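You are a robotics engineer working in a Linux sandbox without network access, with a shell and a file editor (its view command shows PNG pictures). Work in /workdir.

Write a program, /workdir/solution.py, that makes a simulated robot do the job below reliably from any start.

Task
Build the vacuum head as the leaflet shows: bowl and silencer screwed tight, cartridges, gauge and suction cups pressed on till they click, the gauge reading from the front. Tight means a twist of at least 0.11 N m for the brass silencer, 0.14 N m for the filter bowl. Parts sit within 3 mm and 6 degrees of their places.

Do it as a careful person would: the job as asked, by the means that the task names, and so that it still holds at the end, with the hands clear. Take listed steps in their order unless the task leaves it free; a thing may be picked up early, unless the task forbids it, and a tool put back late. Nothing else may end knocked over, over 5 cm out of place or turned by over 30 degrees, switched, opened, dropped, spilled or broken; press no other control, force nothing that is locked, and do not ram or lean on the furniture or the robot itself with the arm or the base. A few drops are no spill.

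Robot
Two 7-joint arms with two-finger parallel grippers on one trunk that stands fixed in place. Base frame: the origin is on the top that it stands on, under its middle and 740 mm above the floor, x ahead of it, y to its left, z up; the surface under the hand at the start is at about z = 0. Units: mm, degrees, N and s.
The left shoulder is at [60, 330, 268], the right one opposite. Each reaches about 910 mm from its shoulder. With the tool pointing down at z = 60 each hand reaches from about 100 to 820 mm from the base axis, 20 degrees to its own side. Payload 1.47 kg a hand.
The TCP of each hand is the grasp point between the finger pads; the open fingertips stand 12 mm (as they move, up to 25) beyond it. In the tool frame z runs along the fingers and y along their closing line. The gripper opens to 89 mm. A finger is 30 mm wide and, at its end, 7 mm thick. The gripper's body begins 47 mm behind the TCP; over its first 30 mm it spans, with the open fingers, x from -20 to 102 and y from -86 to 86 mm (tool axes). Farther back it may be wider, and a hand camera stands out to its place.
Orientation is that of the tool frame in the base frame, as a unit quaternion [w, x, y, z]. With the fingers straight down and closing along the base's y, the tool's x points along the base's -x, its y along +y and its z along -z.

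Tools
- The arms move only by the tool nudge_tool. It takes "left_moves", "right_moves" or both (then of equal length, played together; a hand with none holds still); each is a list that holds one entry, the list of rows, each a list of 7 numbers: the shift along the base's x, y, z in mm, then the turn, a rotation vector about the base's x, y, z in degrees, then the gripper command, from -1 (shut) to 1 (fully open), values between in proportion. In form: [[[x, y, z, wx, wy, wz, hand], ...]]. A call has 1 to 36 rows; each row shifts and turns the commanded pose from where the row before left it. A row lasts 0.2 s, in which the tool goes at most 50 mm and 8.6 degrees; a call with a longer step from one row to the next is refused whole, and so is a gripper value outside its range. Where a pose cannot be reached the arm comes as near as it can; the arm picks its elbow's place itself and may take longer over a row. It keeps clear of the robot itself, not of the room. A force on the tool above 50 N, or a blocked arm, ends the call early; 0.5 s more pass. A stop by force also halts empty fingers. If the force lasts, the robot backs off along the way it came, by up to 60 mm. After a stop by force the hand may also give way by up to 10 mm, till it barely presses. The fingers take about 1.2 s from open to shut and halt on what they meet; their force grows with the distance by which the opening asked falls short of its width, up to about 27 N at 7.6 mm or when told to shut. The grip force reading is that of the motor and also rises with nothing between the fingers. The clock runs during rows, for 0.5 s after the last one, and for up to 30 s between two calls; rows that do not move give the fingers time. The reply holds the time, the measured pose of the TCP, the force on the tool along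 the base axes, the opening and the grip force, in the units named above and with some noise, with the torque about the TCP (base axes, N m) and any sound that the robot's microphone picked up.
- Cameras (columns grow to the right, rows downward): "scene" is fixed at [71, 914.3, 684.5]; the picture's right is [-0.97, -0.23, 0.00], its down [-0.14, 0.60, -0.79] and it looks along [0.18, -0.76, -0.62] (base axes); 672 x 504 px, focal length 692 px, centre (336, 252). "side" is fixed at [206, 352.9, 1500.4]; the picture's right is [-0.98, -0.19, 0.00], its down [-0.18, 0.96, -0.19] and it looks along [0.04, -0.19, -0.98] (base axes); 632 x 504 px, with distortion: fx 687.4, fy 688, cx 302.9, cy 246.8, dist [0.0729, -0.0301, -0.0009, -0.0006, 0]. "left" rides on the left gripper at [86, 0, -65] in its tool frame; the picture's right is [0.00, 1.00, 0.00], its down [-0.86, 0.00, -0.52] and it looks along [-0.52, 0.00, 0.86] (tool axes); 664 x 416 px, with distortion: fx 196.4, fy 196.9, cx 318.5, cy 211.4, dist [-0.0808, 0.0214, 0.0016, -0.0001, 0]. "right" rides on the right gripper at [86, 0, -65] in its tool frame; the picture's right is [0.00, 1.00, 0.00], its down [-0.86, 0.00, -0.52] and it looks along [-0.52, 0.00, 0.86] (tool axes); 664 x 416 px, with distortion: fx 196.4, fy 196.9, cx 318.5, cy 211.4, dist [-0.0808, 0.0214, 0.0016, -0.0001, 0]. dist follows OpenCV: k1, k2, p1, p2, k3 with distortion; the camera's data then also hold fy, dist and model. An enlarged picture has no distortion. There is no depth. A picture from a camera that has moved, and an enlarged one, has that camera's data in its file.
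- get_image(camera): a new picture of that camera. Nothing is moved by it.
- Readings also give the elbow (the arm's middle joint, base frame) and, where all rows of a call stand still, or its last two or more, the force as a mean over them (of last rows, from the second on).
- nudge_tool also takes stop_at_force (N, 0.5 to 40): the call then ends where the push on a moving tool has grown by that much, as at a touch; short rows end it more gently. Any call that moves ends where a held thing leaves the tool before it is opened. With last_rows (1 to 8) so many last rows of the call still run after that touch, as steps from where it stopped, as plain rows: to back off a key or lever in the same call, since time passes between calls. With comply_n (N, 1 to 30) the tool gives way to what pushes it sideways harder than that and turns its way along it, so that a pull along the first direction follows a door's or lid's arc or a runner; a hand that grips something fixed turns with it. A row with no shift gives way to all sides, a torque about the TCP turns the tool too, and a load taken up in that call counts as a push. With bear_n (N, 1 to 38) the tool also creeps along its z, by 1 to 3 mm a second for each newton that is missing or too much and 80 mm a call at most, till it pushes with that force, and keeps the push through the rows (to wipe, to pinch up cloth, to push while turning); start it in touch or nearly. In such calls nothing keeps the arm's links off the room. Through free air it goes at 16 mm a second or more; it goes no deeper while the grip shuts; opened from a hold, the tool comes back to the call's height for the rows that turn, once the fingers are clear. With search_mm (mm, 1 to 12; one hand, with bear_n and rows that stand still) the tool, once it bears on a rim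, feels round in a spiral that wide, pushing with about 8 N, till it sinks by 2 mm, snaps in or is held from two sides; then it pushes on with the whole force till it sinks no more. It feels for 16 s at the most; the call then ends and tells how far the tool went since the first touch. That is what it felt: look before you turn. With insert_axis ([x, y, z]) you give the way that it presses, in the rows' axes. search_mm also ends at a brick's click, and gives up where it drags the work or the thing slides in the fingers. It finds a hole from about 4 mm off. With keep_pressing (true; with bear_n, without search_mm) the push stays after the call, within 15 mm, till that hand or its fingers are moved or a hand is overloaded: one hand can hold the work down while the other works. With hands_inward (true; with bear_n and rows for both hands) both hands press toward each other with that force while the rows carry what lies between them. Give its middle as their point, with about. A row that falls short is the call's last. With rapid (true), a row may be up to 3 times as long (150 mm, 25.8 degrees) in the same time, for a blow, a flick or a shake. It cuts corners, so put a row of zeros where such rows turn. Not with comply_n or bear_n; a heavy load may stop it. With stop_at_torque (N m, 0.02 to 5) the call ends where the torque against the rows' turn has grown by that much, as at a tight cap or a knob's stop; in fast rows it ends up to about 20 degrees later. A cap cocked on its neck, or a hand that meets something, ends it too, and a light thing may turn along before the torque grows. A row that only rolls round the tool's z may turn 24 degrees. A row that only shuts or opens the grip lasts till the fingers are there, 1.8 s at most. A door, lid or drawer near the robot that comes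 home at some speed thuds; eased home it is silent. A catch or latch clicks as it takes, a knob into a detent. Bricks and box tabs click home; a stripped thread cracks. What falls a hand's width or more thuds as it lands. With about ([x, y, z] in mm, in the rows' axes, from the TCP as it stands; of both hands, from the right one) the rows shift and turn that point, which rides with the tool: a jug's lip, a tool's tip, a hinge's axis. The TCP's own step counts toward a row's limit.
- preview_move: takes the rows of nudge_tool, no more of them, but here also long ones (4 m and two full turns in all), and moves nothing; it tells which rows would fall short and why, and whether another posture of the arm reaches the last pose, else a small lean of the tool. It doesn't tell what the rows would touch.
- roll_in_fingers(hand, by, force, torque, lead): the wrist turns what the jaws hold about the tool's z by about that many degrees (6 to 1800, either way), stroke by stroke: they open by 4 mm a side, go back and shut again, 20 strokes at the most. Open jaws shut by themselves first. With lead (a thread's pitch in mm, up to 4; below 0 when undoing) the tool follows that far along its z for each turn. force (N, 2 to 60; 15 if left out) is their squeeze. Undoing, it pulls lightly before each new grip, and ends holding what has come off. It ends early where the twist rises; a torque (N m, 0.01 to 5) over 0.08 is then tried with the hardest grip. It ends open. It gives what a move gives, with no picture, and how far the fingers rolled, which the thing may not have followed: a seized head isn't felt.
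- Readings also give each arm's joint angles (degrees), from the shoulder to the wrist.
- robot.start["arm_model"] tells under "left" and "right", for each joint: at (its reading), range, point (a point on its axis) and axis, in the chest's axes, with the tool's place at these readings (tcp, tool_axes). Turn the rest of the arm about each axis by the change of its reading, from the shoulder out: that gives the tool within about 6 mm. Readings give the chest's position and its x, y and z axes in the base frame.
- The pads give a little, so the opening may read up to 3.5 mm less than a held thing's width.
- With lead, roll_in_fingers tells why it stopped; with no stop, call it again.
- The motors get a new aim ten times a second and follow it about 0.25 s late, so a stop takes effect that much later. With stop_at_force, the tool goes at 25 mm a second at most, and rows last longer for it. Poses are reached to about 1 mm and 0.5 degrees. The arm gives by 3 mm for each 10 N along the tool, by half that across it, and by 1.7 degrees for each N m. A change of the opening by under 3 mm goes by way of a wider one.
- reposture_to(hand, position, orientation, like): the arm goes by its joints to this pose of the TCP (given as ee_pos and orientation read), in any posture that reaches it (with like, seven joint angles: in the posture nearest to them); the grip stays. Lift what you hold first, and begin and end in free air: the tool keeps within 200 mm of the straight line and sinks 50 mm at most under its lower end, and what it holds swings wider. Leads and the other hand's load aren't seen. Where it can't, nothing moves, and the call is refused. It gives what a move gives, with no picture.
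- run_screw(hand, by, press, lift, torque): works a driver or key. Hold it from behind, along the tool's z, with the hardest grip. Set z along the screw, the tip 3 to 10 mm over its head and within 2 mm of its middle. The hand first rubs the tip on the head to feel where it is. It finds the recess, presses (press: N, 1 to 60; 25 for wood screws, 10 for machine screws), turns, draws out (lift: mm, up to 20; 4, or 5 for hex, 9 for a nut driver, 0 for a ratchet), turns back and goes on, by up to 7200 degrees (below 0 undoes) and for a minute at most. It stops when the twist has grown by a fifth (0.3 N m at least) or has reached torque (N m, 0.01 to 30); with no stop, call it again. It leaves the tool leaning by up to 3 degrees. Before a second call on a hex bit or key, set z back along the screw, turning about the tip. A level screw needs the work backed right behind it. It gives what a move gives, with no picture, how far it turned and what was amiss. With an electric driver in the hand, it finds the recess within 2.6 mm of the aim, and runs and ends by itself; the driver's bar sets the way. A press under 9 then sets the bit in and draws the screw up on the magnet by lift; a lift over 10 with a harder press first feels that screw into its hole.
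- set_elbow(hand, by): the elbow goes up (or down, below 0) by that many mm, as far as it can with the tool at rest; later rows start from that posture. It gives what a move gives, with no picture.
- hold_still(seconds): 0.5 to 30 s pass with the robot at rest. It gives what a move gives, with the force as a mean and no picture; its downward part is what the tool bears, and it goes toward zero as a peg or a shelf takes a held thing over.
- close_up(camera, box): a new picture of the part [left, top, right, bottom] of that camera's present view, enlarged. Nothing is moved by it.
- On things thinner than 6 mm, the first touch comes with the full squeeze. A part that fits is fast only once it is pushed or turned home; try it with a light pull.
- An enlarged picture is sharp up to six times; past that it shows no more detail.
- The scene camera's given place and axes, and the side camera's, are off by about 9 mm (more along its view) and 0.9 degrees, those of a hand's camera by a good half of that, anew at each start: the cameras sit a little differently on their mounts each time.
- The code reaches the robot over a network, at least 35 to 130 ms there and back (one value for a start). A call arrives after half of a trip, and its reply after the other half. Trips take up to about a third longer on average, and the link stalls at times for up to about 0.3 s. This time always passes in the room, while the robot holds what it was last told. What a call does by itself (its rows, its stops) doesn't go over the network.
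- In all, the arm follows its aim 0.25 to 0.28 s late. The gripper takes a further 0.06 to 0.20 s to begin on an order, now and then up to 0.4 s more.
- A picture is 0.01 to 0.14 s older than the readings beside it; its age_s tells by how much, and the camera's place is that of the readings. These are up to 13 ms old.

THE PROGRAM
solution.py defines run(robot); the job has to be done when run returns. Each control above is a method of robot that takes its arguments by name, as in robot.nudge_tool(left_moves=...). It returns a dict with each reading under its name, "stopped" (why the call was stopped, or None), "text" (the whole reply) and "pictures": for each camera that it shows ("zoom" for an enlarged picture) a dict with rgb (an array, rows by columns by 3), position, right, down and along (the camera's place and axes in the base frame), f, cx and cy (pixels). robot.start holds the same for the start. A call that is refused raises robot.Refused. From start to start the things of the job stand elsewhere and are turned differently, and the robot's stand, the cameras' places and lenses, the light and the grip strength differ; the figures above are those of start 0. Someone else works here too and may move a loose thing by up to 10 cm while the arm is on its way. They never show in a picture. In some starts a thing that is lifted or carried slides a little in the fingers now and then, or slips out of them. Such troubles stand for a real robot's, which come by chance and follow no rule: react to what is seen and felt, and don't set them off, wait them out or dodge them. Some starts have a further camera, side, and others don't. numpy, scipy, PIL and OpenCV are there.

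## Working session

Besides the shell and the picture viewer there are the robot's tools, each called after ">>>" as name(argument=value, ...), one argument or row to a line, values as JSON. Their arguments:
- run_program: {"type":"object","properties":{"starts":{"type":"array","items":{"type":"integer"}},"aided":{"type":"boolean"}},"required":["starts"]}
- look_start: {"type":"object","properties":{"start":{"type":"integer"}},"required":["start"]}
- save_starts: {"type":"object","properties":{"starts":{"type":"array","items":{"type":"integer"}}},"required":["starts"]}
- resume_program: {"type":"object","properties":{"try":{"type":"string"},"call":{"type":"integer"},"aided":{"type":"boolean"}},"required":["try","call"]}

Start 0 reads:
clock: 0.0
left_ee_pos: [361.2, 151.0, 320.5]
left_orientation: [0.0, 0.0, 1.0, 0.0]
left_contact_force: [1.1, -0.2, -0.2]
left_wrist_torque: [0.0, 0.04, 0.0]
left_finger_gap: 88.9
left_gripper_force: 0.0
left_joint angles: [63.5, -28.5, -25.6, 125.6, -12.0, 80.7, -137.4]
left_elbow: [36.2, 428.6, 549.3]
right_ee_pos: [370.6, -126.3, 364.5]
right_orientation: [0.0, 0.0, 1.0, 0.0]
right_contact_force: [0.6, 0.5, -0.9]
right_wrist_torque: [0.02, -0.03, 0.0]
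right_finger_gap: 88.8
right_gripper_force: 0.0
right_joint angles: [58.3, -21.8, -19.7, 114.6, -7.2, 86.0, -139.6]
right_elbow: [38.3, -392.4, 557.1]
chest position: [-0.0, 0.0, 267.9]
chest axes: [[1.0, -0.0002, 0.0], [0.0002, 1.0, 0.0], [0.0, 0.0, 1.0]]
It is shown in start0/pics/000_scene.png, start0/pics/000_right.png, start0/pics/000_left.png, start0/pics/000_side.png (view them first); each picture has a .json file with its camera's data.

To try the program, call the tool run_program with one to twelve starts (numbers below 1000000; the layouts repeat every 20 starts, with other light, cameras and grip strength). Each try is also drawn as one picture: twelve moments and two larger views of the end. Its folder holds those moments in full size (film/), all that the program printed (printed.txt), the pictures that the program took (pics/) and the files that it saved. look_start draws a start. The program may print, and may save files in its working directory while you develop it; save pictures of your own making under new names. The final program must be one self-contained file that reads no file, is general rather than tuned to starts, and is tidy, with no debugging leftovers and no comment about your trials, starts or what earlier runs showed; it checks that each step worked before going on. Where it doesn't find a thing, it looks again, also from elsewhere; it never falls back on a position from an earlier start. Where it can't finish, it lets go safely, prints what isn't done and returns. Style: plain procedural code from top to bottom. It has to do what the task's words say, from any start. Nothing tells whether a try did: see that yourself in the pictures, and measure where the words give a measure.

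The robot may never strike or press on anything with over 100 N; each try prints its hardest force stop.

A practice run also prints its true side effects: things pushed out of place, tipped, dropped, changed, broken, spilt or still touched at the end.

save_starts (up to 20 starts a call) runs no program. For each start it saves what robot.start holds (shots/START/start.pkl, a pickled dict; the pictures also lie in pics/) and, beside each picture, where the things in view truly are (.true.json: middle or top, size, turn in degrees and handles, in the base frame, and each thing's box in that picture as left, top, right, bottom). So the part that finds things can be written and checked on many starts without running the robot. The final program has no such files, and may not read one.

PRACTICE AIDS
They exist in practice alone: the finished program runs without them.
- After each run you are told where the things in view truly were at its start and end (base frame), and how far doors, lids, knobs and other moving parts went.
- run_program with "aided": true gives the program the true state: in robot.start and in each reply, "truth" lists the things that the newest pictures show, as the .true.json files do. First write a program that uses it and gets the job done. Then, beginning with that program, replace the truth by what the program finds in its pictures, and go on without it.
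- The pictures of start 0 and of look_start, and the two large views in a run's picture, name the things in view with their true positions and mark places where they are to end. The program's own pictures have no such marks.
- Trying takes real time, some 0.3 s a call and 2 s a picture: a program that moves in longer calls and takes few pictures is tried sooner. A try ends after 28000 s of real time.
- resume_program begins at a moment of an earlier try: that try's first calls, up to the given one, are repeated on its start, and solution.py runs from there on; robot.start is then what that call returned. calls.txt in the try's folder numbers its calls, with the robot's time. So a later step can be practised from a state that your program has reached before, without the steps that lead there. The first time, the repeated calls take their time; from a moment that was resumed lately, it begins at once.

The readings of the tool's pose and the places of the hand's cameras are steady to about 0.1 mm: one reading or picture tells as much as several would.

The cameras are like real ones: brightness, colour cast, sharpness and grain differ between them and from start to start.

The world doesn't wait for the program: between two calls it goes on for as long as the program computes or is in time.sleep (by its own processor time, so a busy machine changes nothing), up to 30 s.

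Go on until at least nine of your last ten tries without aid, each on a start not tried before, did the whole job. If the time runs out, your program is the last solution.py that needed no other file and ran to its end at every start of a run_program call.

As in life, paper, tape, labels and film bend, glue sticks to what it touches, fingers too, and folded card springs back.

```bash
cd /workdir; ls -laR . | head -60; cat start0/pics/*.json; nproc; free -g; python3 -V
```

```text
.:
total 16
drwxr-xr-x  4 agent agent 4096 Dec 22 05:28 .
drwxr-xr-x 22 root  root  4096 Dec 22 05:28 ..
drwxr-xr-x  2 agent agent 4096 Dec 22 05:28 pics
drwxr-xr-x  3 agent agent 4096 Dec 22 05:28 start0

./pics:
total 8
drwxr-xr-x 2 agent agent 4096 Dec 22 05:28 .
drwxr-xr-x 4 agent agent 4096 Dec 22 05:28 ..

./start0:
total 12
drwxr-xr-x 3 agent agent 4096 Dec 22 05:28 .
drwxr-xr-x 4 agent agent 4096 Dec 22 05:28 ..
drwxr-xr-x 2 agent agent 4096 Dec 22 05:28 pics

./start0/pics:
total 1500
drwxr-xr-x 2 agent agent   4096 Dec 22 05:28 .
drwxr-xr-x 3 agent agent   4096 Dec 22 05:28 ..
-rw-r--r-- 1 agent agent    268 Jan  1  1970 000_left.json
-rw-r--r-- 1 agent agent 334754 Jan  1  1970 000_left.png
-rw-r--r-- 1 agent agent    274 Jan  1  1970 000_right.json
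-rw-r--r-- 1 agent agent 341949 Jan  1  1970 000_right.png
-rw-r--r-- 1 agent agent    191 Jan  1  1970 000_scene.json
-rw-r--r-- 1 agent agent 427607 Jan  1  1970 000_scene.png
-rw-r--r-- 1 agent agent    276 Jan  1  1970 000_side.json
-rw-r--r-- 1 agent agent 397874 Jan  1  1970 000_side.png
{"position": [275.1, 150.5, 385.9], "right": [-0.0001, 1.0, -0.0001], "down": [0.8548, 0.0001, 0.519], "along": [0.519, -0.0, -0.8548], "f": 196.4, "cx": 318.5, "cy": 211.4, "fy": 196.9, "dist": [-0.0808, 0.0214, 0.0016, -0.0001, 0], "model": "radial", "age_s": 0.027}{"position": [283.9, -126.5, 430.3], "right": [-0.0002, 1.0, -0.0002], "down": [0.8546, 0.0003, 0.5194], "along": [0.5194, -0.0001, -0.8546], "f": 196.4, "cx": 318.5, "cy": 211.4, "fy": 196.9, "dist": [-0.0808, 0.0214, 0.0016, -0.0001, 0], "model": "radial", "age_s": 0.045}{"position": [71.0, 914.3, 684.5], "right": [-0.9722, -0.2341, 0.0], "down": [-0.1447, 0.601, -0.786], "along": [0.184, -0.7642, -0.6182], "f": 692.4, "cx": 336.0, "cy": 252.0, "age_s": 0.04}{"position": [206.0, 352.9, 1500.4], "right": [-0.9824, -0.1867, 0.0], "down": [-0.1833, 0.9648, -0.1886], "along": [0.0352, -0.1853, -0.982], "f": 687.4, "cx": 302.9, "cy": 246.8, "fy": 688.0, "dist": [0.0729, -0.0301, -0.0009, -0.0006, 0], "model": "radial", "age_s": 0.028}2
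               total        used        free      shared  buff/cache   available
Mem:               3           0           3           0           0           3
Swap:              0           0           0
Python 3.13.15
```

View /workdir/start0/pics/000_scene.png

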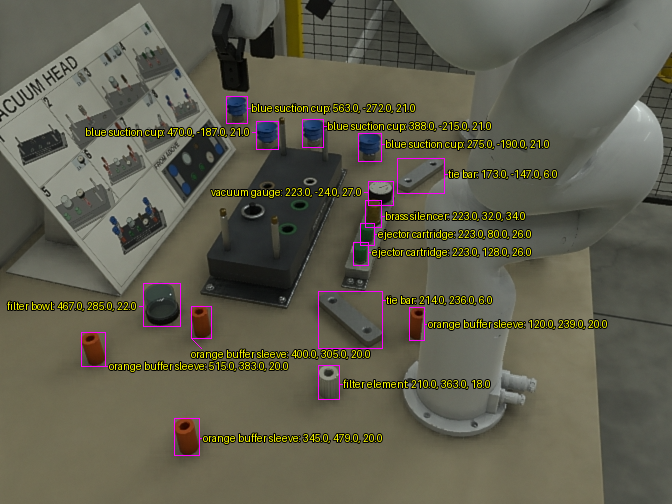

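View /workdir/start0/pics/000_side.png

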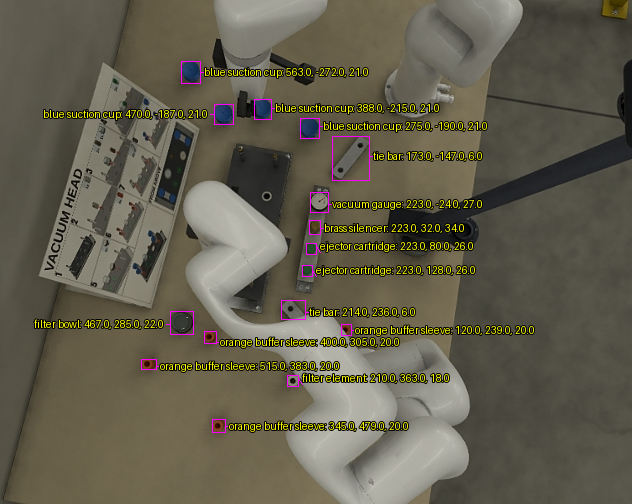

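View /workdir/start0/pics/000_left.png

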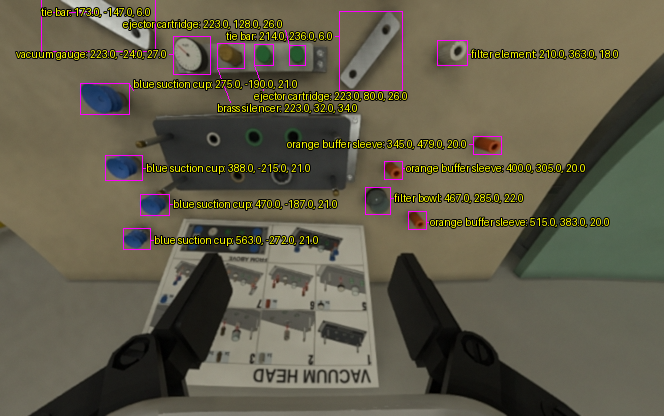

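View /workdir/start0/pics/000_right.png

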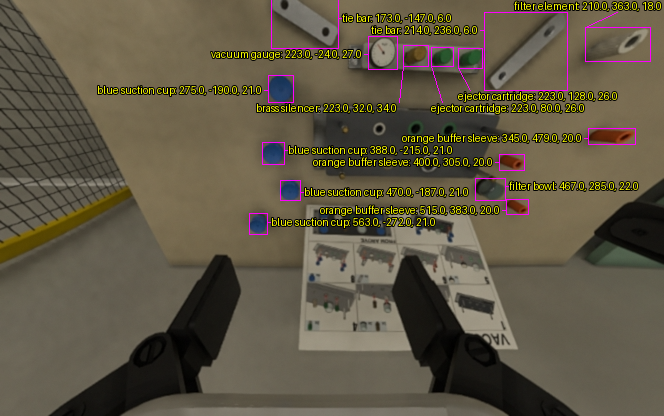

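>>> save_starts(
  starts=[0,1,2,3,4,5,6,7,8,9,10,11,12,13,14,15,16,17,18,19],
)

```text
shots/0: start.pkl, pics/000_scene.true.json, pics/000_right.true.json, pics/000_left.true.json, pics/000_side.true.json
shots/1: start.pkl, pics/000_scene.true.json, pics/000_right.true.json, pics/000_left.true.json, pics/000_side.true.json
shots/2: start.pkl, pics/000_scene.true.json, pics/000_right.true.json, pics/000_left.true.json, pics/000_side.true.json
shots/3: start.pkl, pics/000_scene.true.json, pics/000_right.true.json, pics/000_left.true.json, pics/000_side.true.json
shots/4: start.pkl, pics/000_scene.true.json, pics/000_right.true.json, pics/000_left.true.json, pics/000_side.true.json
shots/5: start.pkl, pics/000_scene.true.json, pics/000_right.true.json, pics/000_left.true.json, pics/000_side.true.json
shots/6: start.pkl, pics/000_scene.true.json, pics/000_right.true.json, pics/000_left.true.json, pics/000_side.true.json
shots/7: start.pkl, pics/000_scene.true.json, pics/000_right.true.json, pics/000_left.true.json, pics/000_side.true.json
shots/8: start.pkl, pics/000_scene.true.json, pics/000_right.true.json, pics/000_left.true.json, pics/000_side.true.json
shots/9: start.pkl, pics/000_scene.true.json, pics/000_right.true.json, pics/000_left.true.json, pics/000_side.true.json
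shots/10: start.pkl, pics/000_scene.true.json, pics/000_right.true.json, pics/000_left.true.json, pics/000_side.true.json
shots/11: start.pkl, pics/000_scene.true.json, pics/000_right.true.json, pics/000_left.true.json, pics/000_side.true.json
shots/12: start.pkl, pics/000_scene.true.json, pics/000_right.true.json, pics/000_left.true.json, pics/000_side.true.json
shots/13: start.pkl, pics/000_scene.true.json, pics/000_right.true.json, pics/000_left.true.json, pics/000_side.true.json
shots/14: start.pkl, pics/000_scene.true.json, pics/000_right.true.json, pics/000_left.true.json, pics/000_side.true.json
shots/15: start.pkl, pics/000_scene.true.json, pics/000_right.true.json, pics/000_left.true.json, pics/000_side.true.json
shots/16: start.pkl, pics/000_scene.true.json, pics/000_right.true.json, pics/000_left.true.json, pics/000_side.true.json
shots/17: start.pkl, pics/000_scene.true.json, pics/000_right.true.json, pics/000_left.true.json, pics/000_side.true.json
shots/18: start.pkl, pics/000_scene.true.json, pics/000_right.true.json, pics/000_left.true.json, pics/000_side.true.json
shots/19: start.pkl, pics/000_scene.true.json, pics/000_right.true.json, pics/000_left.true.json, pics/000_side.true.json
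```

```bash
cd /workdir; ls -R shots | head -40; cat shots/0/pics/*scene*.true.json; python3 -c "
import pickle
d=pickle.load(open('shots/0/start.pkl','rb'))
for k,v in d.items():
    if k!='pictures': print(k,':',v)
for k,v in d['pictures'].items(): print(k,{a:(b if a!='rgb' else b.shape) for a,b in v.items()})
"; pip list 2>/dev/null
```

```text
shots:
0
1
10
11
12
13
14
15
16
17
18
19
2
3
4
5
6
7
8
9

shots/0:
pics
start.pkl

shots/0/pics:
000_left.json
000_left.png
000_left.true.json
000_right.json
000_right.png
000_right.true.json
000_scene.json
000_scene.png
000_scene.true.json
000_side.json
000_side.png
000_side.true.json

{"time_s": 0.0, "things": [{"name": "filter element", "centre": [210.0, 363.0, 18.0], "size": [24.0, 24.0, 36.0], "yaw": 31.0, "tilt": 0, "foot_top_z": [0.0, 36.0], "box": [318, 365, 339, 399]}, {"name": "orange buffer sleeve", "centre": [120.0, 239.0, 20.0], "size": [22.0, 22.0, 40.0], "yaw": -164.0, "tilt": 0, "foot_top_z": [0.0, 40.0], "box": [409, 307, 424, 340]}, {"name": "orange buffer sleeve", "centre": [345.0, 479.0, 20.0], "size": [22.0, 22.0, 40.0], "yaw": -87.0, "tilt": 0, "foot_top_z": [0.0, 40.0], "box": [174, 418, 199, 455]}, {"name": "orange buffer sleeve", "centre": [400.0, 305.0, 20.0], "size": [22.0, 22.0, 40.0], "yaw": -50.0, "tilt": 0, "foot_top_z": [0.0, 40.0], "box": [191, 306, 211, 338]}, {"name": "orange buffer sleeve", "centre": [515.0, 383.0, 20.0], "size": [22.0, 22.0, 40.0], "yaw": -85.0, "tilt": 0, "foot_top_z": [0.0, 40.0], "box": [81, 332, 105, 366]}, {"name": "tie bar", "centre": [214.0, 236.0, 6.0], "size": [28.0, 110.0, 12.0], "yaw": -127.0, "tilt": 0, "foot_top_z": [0.0, 12.0], "box": [318, 291, 382, 348]}, {"name": "tie bar", "centre": [173.0, -147.0, 6.0], "size": [28.0, 110.0, 12.0], "yaw": 153.0, "tilt":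 0, "foot_top_z": [0.0, 12.0], "box": [397, 158, 444, 193]}, {"name": "ejector cartridge", "centre": [223.0, 128.0, 26.0], "size": [21.0, 21.0, 43.0], "yaw": -90.0, "tilt": 0, "foot_top_z": [4.0, 47.0], "box": [353, 242, 368, 265]}, {"name": "ejector cartridge", "centre": [223.0, 80.0, 26.0], "size": [21.0, 21.0, 43.0], "yaw": -90.0, "tilt": 0, "foot_top_z": [4.0, 47.0], "box": [360, 223, 374, 245]}, {"name": "brass silencer", "centre": [223.0, 32.0, 34.0], "size": [25.0, 22.0, 48.0], "yaw": -90.0, "tilt": 0, "foot_top_z": [10.0, 58.0], "box": [365, 200, 381, 227]}, {"name": "vacuum gauge", "centre": [223.0, -24.0, 27.0], "size": [40.0, 40.0, 46.0], "yaw": -90.0, "tilt": 0, "foot_top_z": [4.0, 50.0], "box": [368, 181, 393, 205]}, {"name": "filter bowl", "centre": [467.0, 285.0, 22.0], "size": [45.0, 45.0, 43.0], "yaw": 103.0, "tilt": 0, "foot_top_z": [0.0, 43.0], "box": [143, 283, 180, 326]}, {"name": "blue suction cup", "centre": [275.0, -190.0, 21.0], "size": [41.0, 41.0, 42.0], "yaw": -88.0, "tilt": 0, "foot_top_z": [0.0, 43.0], "box": [358, 133, 381, 161]}, {"name": "blue suction cup", "centre": [388.0, -215.0, 21.0], "size": [41.0, 41.0, 42.0], "yaw": -104.0, "tilt": 0, "foot_top_z": [0.0, 43.0], "box": [302, 119, 323, 147]}, {"name": "blue suction cup", "centre": [470.0, -187.0, 21.0], "size": [41.0, 41.0, 42.0], "yaw": 101.0, "tilt": 0, "foot_top_z": [0.0, 43.0], "box": [256, 121, 278, 149]}, {"name": "blue suction cup", "centre": [563.0, -272.0, 21.0], "size": [41.0, 41.0, 42.0], "yaw": -41.0, "tilt": 0, "foot_top_z": [0.0, 43.0], "box": [226, 96, 247, 123]}]}stopped : None
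text : clock: 0.0
left_ee_pos: [361.2, 151.0, 320.5]
left_orientation: [0.0, 0.0, 1.0, 0.0]
left_contact_force: [1.1, -0.2, -0.2]
left_wrist_torque: [0.0, 0.04, 0.0]
left_finger_gap: 88.9
left_gripper_force: 0.0
left_joint angles: [63.5, -28.5, -25.6, 125.6, -12.0, 80.7, -137.4]
left_elbow: [36.2, 428.6, 549.3]
right_ee_pos: [370.6, -126.3, 364.5]
right_orientation: [0.0, 0.0, 1.0, 0.0]
right_contact_force: [0.6, 0.5, -0.9]
right_wrist_torque: [0.02, -0.03, 0.0]
right_finger_gap: 88.8
right_gripper_force: 0.0
right_joint angles: [58.3, -21.8, -19.7, 114.6, -7.2, 86.0, -139.6]
right_elbow: [38.3, -392.4, 557.1]
chest position: [-0.0, 0.0, 267.9]
chest axes: [[1.0, -0.0002, 0.0], [0.0002, 1.0, 0.0], [0.0, 0.0, 1.0]]
clock : 0.0
left_ee_pos : [361.2, 151.0, 320.5]
left_orientation : [0.0, 0.0, 1.0, 0.0]
left_contact_force : [1.1, -0.2, -0.2]
left_wrist_torque : [0.0, 0.04, 0.0]
left_finger_gap : 88.9
left_gripper_force : 0.0
left_joint angles : [63.5, -28.5, -25.6, 125.6, -12.0, 80.7, -137.4]
left_elbow : [36.2, 428.6, 549.3]
right_ee_pos : [370.6, -126.3, 364.5]
right_orientation : [0.0, 0.0, 1.0, 0.0]
right_contact_force : [0.6, 0.5, -0.9]
right_wrist_torque : [0.02, -0.03, 0.0]
right_finger_gap : 88.8
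right_gripper_force : 0.0
right_joint angles : [58.3, -21.8, -19.7, 114.6, -7.2, 86.0, -139.6]
right_elbow : [38.3, -392.4, 557.1]
chest position : [-0.0, 0.0, 267.9]
chest axes : [[1.0, -0.0002, 0.0], [0.0002, 1.0, 0.0], [0.0, 0.0, 1.0]]
arm_model : {'left': {'at': [63.48, -28.45, -25.61, 125.58, -12.05, 80.68, -137.41], 'range': [[-175.0, 175.0], [-116.0, 118.0], [-175.0, 175.0], [-3.0, 181.0], [-175.0, 175.0], [-95.0, 178.0], [-175.0, 175.0]], 'point': [[60.0, 330.0, 0.0], [60.0, 330.0, 0.0], [-2.3, 454.9, 257.6], [36.6, 427.8, 280.2], [305.3, 202.6, 299.5], [305.3, 202.6, 299.5], [361.3, 151.2, 202.5]], 'axis': [[0.0, 0.0, -1.0], [0.8948, 0.4465, 0.0], [0.2127, -0.4263, -0.8792], [0.6371, 0.7427, -0.206], [-0.7263, 0.668, 0.1621], [0.6769, 0.7361, 0.0], [0.0001, -0.0001, 1.0]], 'slides': [False, False, False, False, False, False, False], 'tcp': [361.2, 151.2, 52.7], 'tool_axes': [[-1.0, 0.0003, 0.0001], [0.0003, 1.0, 0.0001], [-0.0001, 0.0001, -1.0]]}, 'right': {'at': [58.27, -21.8, -19.73, 114.62, -7.22, 86.04, -139.63], 'range': [[-175.0, 175.0], [-116.0, 118.0], [-175.0, 175.0], [-3.0, 181.0], [-175.0, 175.0], [-95.0, 178.0], [-175.0, 175.0]], 'point': [[60.0, -330.0, 0.0], [60.0, -330.0, 0.0], [2.8, -422.5, 272.1], [42.0, -392.8, 290.4], [312.7, -175.6, 343.5], [312.7, -175.6, 343.5], [370.6, -126.4, 246.5]], 'axis': [[0.0, 0.0, 1.0], [-0.8505, 0.5259, 0.0], [-0.1953, -0.3158, 0.9285], [-0.6358, 0.7616, 0.1253], [0.7602, 0.646, -0.0691], [-0.6475, 0.7621, -0.0001], [0.0001, -0.0001, -1.0]], 'slides': [False, False, False, False, False, False, False], 'tcp': [370.7, -126.4, 96.7], 'tool_axes': [[-1.0, 0.0002, -0.0001], [0.0002, 1.0, -0.0001], [0.0001, -0.0001, -1.0]]}}
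scene {'position': array([ 71. , 914.3, 684.5]), 'right': array([-0.9722, -0.2341,  0.    ]), 'down': array([-0.1447,  0.601 , -0.786 ]), 'along': array([ 0.184 , -0.7642, -0.6182]), 'f': 692.4, 'cx': 336.0, 'cy': 252.0, 'age_s': 0.04, 'rgb': (504, 672, 3)}
right {'position': array([ 283.9, -126.5,  430.3]), 'right': array([-2.e-04,  1.e+00, -2.e-04]), 'down': array([8.546e-01, 3.000e-04, 5.194e-01]), 'along': array([ 5.194e-01, -1.000e-04, -8.546e-01]), 'f': 196.4, 'cx': 318.5, 'cy': 211.4, 'fy': 196.9, 'dist': array([-0.0808,  0.0214,  0.0016, -0.0001,  0.    ]), 'model': 'radial', 'age_s': 0.045, 'rgb': (416, 664, 3)}
left {'position': array([275.1, 150.5, 385.9]), 'right': array([-1.e-04,  1.e+00, -1.e-04]), 'down': array([8.548e-01, 1.000e-04, 5.190e-01]), 'along': array([ 0.519 , -0.    , -0.8548]), 'f': 196.4, 'cx': 318.5, 'cy': 211.4, 'fy': 196.9, 'dist': array([-0.0808,  0.0214,  0.0016, -0.0001,  0.    ]), 'model': 'radial', 'age_s': 0.027, 'rgb': (416, 664, 3)}
side {'position': array([ 206. ,  352.9, 1500.4]), 'right': array([-0.9824, -0.1867,  0.    ]), 'down': array([-0.1833,  0.9648, -0.1886]), 'along': array([ 0.0352, -0.1853, -0.982 ]), 'f': 687.4, 'cx': 302.9, 'cy': 246.8, 'fy': 688.0, 'dist': array([ 0.0729, -0.0301, -0.0009, -0.0006,  0.    ]), 'model': 'radial', 'age_s': 0.028, 'rgb': (504, 632, 3)}
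```

```bash
cd /workdir; cat > /tmp/m.py <<'E'
import pickle, json, numpy as np, cv2
ims=[];
for s in range(20):
    d=pickle.load(open(f'shots/{s}/start.pkl','rb'))
    p=d['pictures']
    print(s, list(p), d['left_ee_pos'], d['right_ee_pos'], d['chest position'], p['scene']['position'], p['scene']['rgb'].shape, round(p['left']['f']), p['left']['rgb'].shape, p.get('side',{}).get('position'))
    ims.append(cv2.resize(p['scene']['rgb'],(500,375)))
for k in range(0,20,12):
    sub=ims[k:k+12]
    while len(sub)%4: sub.append(np.zeros_like(sub[0]))
    im=np.vstack([np.hstack(sub[i:i+4]) for i in range(0,len(sub),4)])
    cv2.imwrite(f'/tmp/mont{k}.png',im[...,::-1])
for s in range(20):
    th={}
    import glob
    for f in glob.glob(f'shots/{s}/pics/*.true.json'):
        for t in json.load(open(f))['things']:
            th[(t['name'],tuple(t['centre']))]=t
    print(s)
    for k in sorted(th): print('   ',k, th[k]['yaw'], th[k]['size'], th[k]['tilt']) if s<4 else None
    print(len(th))
E
python3 /tmp/m.py; python3 -c "import scipy, cv2, PIL, numpy; print(scipy.__version__, cv2.__version__, numpy.__version__)"; python3 -c "import matplotlib"; python3 -c "import sklearn"; python3 -c "import torch"; which gcc
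```

```text
0 ['scene', 'right', 'left', 'side'] [361.2, 151.0, 320.5] [370.6, -126.3, 364.5] [-0.0, 0.0, 267.9] [ 71.  914.3 684.5] (504, 672, 3) 196 (416, 664, 3) [ 206.   352.9 1500.4]
1 ['scene', 'right', 'left', 'side'] [343.6, 187.7, 398.0] [372.0, -122.1, 348.0] [-0.1, 0.0, 268.1] [-142.1 -356.3  873.5] (504, 672, 3) 196 (416, 664, 3) [-265.2  195.  1368.1]
2 ['scene', 'right', 'left', 'side'] [387.9, 510.1, 326.8] [387.6, 57.3, 310.1] [-0.0, 0.1, 267.9] [-233.5 -299.9  721.2] (504, 672, 3) 196 (416, 664, 3) [ 548.1  488.3 1056.7]
3 ['scene', 'right', 'left', 'side'] [386.8, 61.7, 333.6] [428.3, -272.2, 324.0] [-0.0, 0.1, 268.0] [ 47.1 809.7 638.7] (504, 672, 3) 196 (416, 664, 3) [   5.6 -259.7 1046.8]
4 ['scene', 'right', 'left', 'side'] [382.9, 81.1, 305.6] [384.2, -257.9, 331.3] [0.1, -0.1, 267.9] [-46.7 743.3 662.6] (504, 672, 3) 196 (416, 664, 3) [  19.  -101.7 1056.7]
5 ['scene', 'right', 'left', 'side'] [390.6, -25.7, 359.4] [446.4, -485.6, 361.8] [-0.1, -0.1, 268.1] [237.6 713.8 686.2] (504, 672, 3) 196 (416, 664, 3) [ -748.9 -1118.6  1074.7]
6 ['scene', 'right', 'left', 'side'] [371.1, 124.9, 325.1] [317.7, -229.0, 397.6] [-0.1, 0.1, 268.1] [ 490.8 -653.7  865. ] (504, 672, 3) 196 (416, 664, 3) [  84.2  -41.6 1110.1]
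7 ['scene', 'right', 'left', 'side'] [344.8, 185.6, 339.4] [380.0, -94.4, 390.4] [0.0, -0.1, 268.1] [ 579.4 -597.9  736.2] (504, 672, 3) 196 (416, 664, 3) [ 61.4 852.1 524.8]
8 ['scene', 'right', 'left', 'side'] [317.9, 40.0, 400.1] [381.5, -261.7, 293.4] [0.2, -0.1, 268.1] [-148.6 -517.5  850.9] (504, 672, 3) 196 (416, 664, 3) [ 518.1  218.4 1069.4]
9 ['scene', 'right', 'left', 'side'] [339.9, 194.7, 387.5] [357.3, -160.7, 341.7] [0.2, 0.1, 268.0] [ 161.2 -719.   683.2] (504, 672, 3) 196 (416, 664, 3) [  12.1 -169.8 1046.2]
10 ['scene', 'right', 'left', 'side'] [383.9, 76.6, 322.4] [327.7, -214.6, 366.5] [-0.1, -0.0, 268.1] [453.6 763.5 789.7] (504, 672, 3) 196 (416, 664, 3) [ -57.8 1240.9  495.2]
11 ['scene', 'right', 'left', 'side'] [391.5, -3.4, 390.2] [339.2, -314.9, 354.1] [0.0, -0.0, 268.0] [245.  811.4 672.4] (504, 672, 3) 196 (416, 664, 3) [  78.6  -34.1 1097.5]
12 ['scene', 'right', 'left', 'side'] [382.0, 85.7, 343.9] [379.1, -265.2, 319.6] [-0.1, -0.1, 267.9] [ 520.4  835.9 1117.9] (504, 672, 3) 196 (416, 664, 3) [  22.4 -863.1  426.3]
13 ['scene', 'right', 'left', 'side'] [379.1, 97.4, 346.5] [391.9, -246.1, 341.7] [0.1, -0.2, 268.1] [ 483.5 1041.4  976. ] (504, 672, 3) 196 (416, 664, 3) [ -26.9 -904.4  441.6]
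14 ['scene', 'right', 'left', 'side'] [406.8, 220.6, 318.4] [373.7, -117.0, 349.4] [-0.0, 0.0, 268.0] [-173.6 -307.1  880.7] (504, 672, 3) 196 (416, 664, 3) [-175.4  163.1 1395.5]
15 ['scene', 'right', 'left', 'side'] [381.0, 90.2, 306.9] [404.9, -223.8, 328.7] [-0.1, 0.1, 267.9] [484.8 787.6 665.7] (504, 672, 3) 196 (416, 664, 3) [ -36.9 -103.8 1062.5]
16 ['scene', 'right', 'left', 'side'] [462.8, -9.4, 336.0] [353.8, -298.6, 337.8] [-0.3, 0.0, 268.0] [ 658.5 1001.9 1422.9] (504, 672, 3) 196 (416, 664, 3) [  12.6   12.3 1079.7]
17 ['scene', 'right', 'left', 'side'] [363.1, 146.6, 376.2] [349.8, -176.0, 354.2] [0.1, 0.1, 268.0] [-215.1 -311.4  921.5] (504, 672, 3) 196 (416, 664, 3) [ 603.3  -82.1 1100.8]
18 ['scene', 'right', 'left', 'side'] [372.4, 120.8, 391.9] [333.5, -205.1, 375.4] [-0.2, 0.2, 268.0] [   3.6 1158.6  838. ] (504, 672, 3) 196 (416, 664, 3) [ 623.3  310.1 1077.1]
19 ['scene', 'right', 'left', 'side'] [316.2, 51.7, 391.6] [386.4, -254.6, 290.4] [0.1, 0.1, 268.0] [ 59.3 655.3 696.9] (504, 672, 3) 196 (416, 664, 3) [ 651.7  105.8 1034. ]
0
    ('blue suction cup', (275.0, -190.0, 21.0)) -88.0 [41.0, 41.0, 42.0] 0
    ('blue suction cup', (388.0, -215.0, 21.0)) -104.0 [41.0, 41.0, 42.0] 0
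    ('blue suction cup', (470.0, -187.0, 21.0)) 101.0 [41.0, 41.0, 42.0] 0
    ('blue suction cup', (563.0, -272.0, 21.0)) -41.0 [41.0, 41.0, 42.0] 0
    ('brass silencer', (223.0, 32.0, 34.0)) -90.0 [25.0, 22.0, 48.0] 0
    ('ejector cartridge', (223.0, 80.0, 26.0)) -90.0 [21.0, 21.0, 43.0] 0
    ('ejector cartridge', (223.0, 128.0, 26.0)) -90.0 [21.0, 21.0, 43.0] 0
    ('filter bowl', (467.0, 285.0, 22.0)) 103.0 [45.0, 45.0, 43.0] 0
    ('filter element', (210.0, 363.0, 18.0)) 31.0 [24.0, 24.0, 36.0] 0
    ('orange buffer sleeve', (120.0, 239.0, 20.0)) -164.0 [22.0, 22.0, 40.0] 0
    ('orange buffer sleeve', (345.0, 479.0, 20.0)) -87.0 [22.0, 22.0, 40.0] 0
    ('orange buffer sleeve', (400.0, 305.0, 20.0)) -50.0 [22.0, 22.0, 40.0] 0
    ('orange buffer sleeve', (515.0, 383.0, 20.0)) -85.0 [22.0, 22.0, 40.0] 0
    ('tie bar', (173.0, -147.0, 6.0)) 153.0 [28.0, 110.0, 12.0] 0
    ('tie bar', (214.0, 236.0, 6.0)) -127.0 [28.0, 110.0, 12.0] 0
    ('vacuum gauge', (223.0, -24.0, 27.0)) -90.0 [40.0, 40.0, 46.0] 0
16
1
    ('blue suction cup', (318.0, -230.0, 21.0)) -58.0 [41.0, 41.0, 42.0] 0
    ('blue suction cup', (368.0, -155.0, 21.0)) 141.0 [41.0, 41.0, 42.0] 0
    ('blue suction cup', (409.0, -230.0, 21.0)) 107.0 [41.0, 41.0, 42.0] 0
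    ('blue suction cup', (441.0, -144.0, 21.0)) -91.0 [41.0, 41.0, 42.0] 0
    ('brass silencer', (223.0, 82.0, 34.0)) -90.0 [25.0, 22.0, 48.0] 0
    ('ejector cartridge', (223.0, 130.0, 26.0)) -90.0 [21.0, 21.0, 43.0] 0
    ('ejector cartridge', (223.0, 178.0, 26.0)) -90.0 [21.0, 21.0, 43.0] 0
    ('filter bowl', (447.0, 501.0, 22.0)) 176.0 [45.0, 45.0, 43.0] 0
    ('filter element', (264.0, 178.0, 18.0)) 165.0 [24.0, 24.0, 36.0] 0
    ('orange buffer sleeve', (251.0, 329.0, 20.0)) 51.0 [22.0, 22.0, 40.0] 0
    ('orange buffer sleeve', (280.0, 89.0, 20.0)) -3.0 [22.0, 22.0, 40.0] 0
    ('orange buffer sleeve', (369.0, 535.0, 20.0)) 9.0 [22.0, 22.0, 40.0] 0
    ('orange buffer sleeve', (412.0, 406.0, 20.0)) -141.0 [22.0, 22.0, 40.0] 0
    ('tie bar', (124.0, -45.0, 6.0)) 96.0 [28.0, 110.0, 12.0] 0
    ('tie bar', (129.0, 177.0, 6.0)) 20.0 [28.0, 110.0, 12.0] 0
    ('vacuum gauge', (223.0, 26.0, 27.0)) -90.0 [40.0, 40.0, 46.0] 0
16
2
    ('blue suction cup', (223.0, 29.0, 21.0)) -110.0 [41.0, 41.0, 42.0] 0
    ('blue suction cup', (270.0, -65.0, 21.0)) -61.0 [41.0, 41.0, 42.0] 0
    ('blue suction cup', (385.0, 5.0, 21.0)) -60.0 [41.0, 41.0, 42.0] 0
    ('blue suction cup', (565.0, -49.0, 21.0)) -78.0 [41.0, 41.0, 42.0] 0
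    ('brass silencer', (223.0, 232.0, 34.0)) -90.0 [25.0, 22.0, 48.0] 0
    ('ejector cartridge', (223.0, 280.0, 26.0)) -90.0 [21.0, 21.0, 43.0] 0
    ('ejector cartridge', (240.0, 362.0, 26.0)) -166.0 [21.0, 21.0, 43.0] 0
    ('filter bowl', (448.0, 541.0, 22.0)) 48.0 [45.0, 45.0, 43.0] 0
    ('filter element', (513.0, 576.0, 18.0)) 149.0 [24.0, 24.0, 36.0] 0
    ('orange buffer sleeve', (286.0, 348.0, 20.0)) 13.0 [22.0, 22.0, 40.0] 0
    ('orange buffer sleeve', (473.0, 439.0, 20.0)) -170.0 [22.0, 22.0, 40.0] 0
    ('orange buffer sleeve', (489.0, 375.0, 20.0)) -154.0 [22.0, 22.0, 40.0] 0
    ('orange buffer sleeve', (578.0, 595.0, 20.0)) -140.0 [22.0, 22.0, 40.0] 0
    ('tie bar', (121.0, 548.0, 6.0)) 31.0 [28.0, 110.0, 12.0] 0
    ('tie bar', (481.0, 192.0, 6.0)) 17.0 [28.0, 110.0, 12.0] 0
    ('vacuum gauge', (223.0, 176.0, 27.0)) -90.0 [40.0, 40.0, 46.0] 0
16
3
    ('blue suction cup', (267.0, -240.0, 21.0)) -74.0 [41.0, 41.0, 42.0] 0
    ('blue suction cup', (375.0, -348.0, 21.0)) -86.0 [41.0, 41.0, 42.0] 0
    ('blue suction cup', (446.0, -340.0, 21.0)) -60.0 [41.0, 41.0, 42.0] 0
    ('blue suction cup', (463.0, -218.0, 21.0)) -67.0 [41.0, 41.0, 42.0] 0
    ('brass silencer', (223.0, -18.0, 34.0)) -90.0 [25.0, 22.0, 48.0] 0
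    ('ejector cartridge', (223.0, 30.0, 26.0)) -90.0 [21.0, 21.0, 43.0] 0
    ('ejector cartridge', (223.0, 78.0, 26.0)) -90.0 [21.0, 21.0, 43.0] 0
    ('filter bowl', (480.0, 291.0, 22.0)) -114.0 [45.0, 45.0, 43.0] 0
    ('filter element', (468.0, 101.0, 18.0)) -107.0 [24.0, 24.0, 36.0] 0
    ('orange buffer sleeve', (157.0, 122.0, 20.0)) -105.0 [22.0, 22.0, 40.0] 0
    ('orange buffer sleeve', (270.0, 90.0, 20.0)) 102.0 [22.0, 22.0, 40.0] 0
    ('orange buffer sleeve', (273.0, 266.0, 20.0)) -157.0 [22.0, 22.0, 40.0] 0
    ('orange buffer sleeve', (481.0, -25.0, 20.0)) 0.0 [22.0, 22.0, 40.0] 0
    ('tie bar', (127.0, -84.0, 6.0)) 125.0 [28.0, 110.0, 12.0] 0
    ('tie bar', (320.0, 394.0, 6.0)) 101.0 [28.0, 110.0, 12.0] 0
    ('vacuum gauge', (223.0, -74.0, 27.0)) -90.0 [40.0, 40.0, 46.0] 0
16
4
16
5
16
6
16
7
16
8
16
9
16
10
16
11
16
12
16
13
16
14
16
15
16
16
16
17
16
18
16
19
16
1.16.1 4.12.0 2.3.5Traceback (most recent call last):
  File "<string>", line 1, in <module>
    import matplotlib
ModuleNotFoundError: No module named 'matplotlib'
Traceback (most recent call last):
  File "<string>", line 1, in <module>
    import sklearn
ModuleNotFoundError: No module named 'sklearn'
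Traceback (most recent call last):
  File "<string>", line 1, in <module>
    import torch
ModuleNotFoundError: No module named 'torch'
which: no gcc in (/usr/local/sbin:/usr/local/bin:/usr/sbin:/usr/bin:/sbin:/bin)
```

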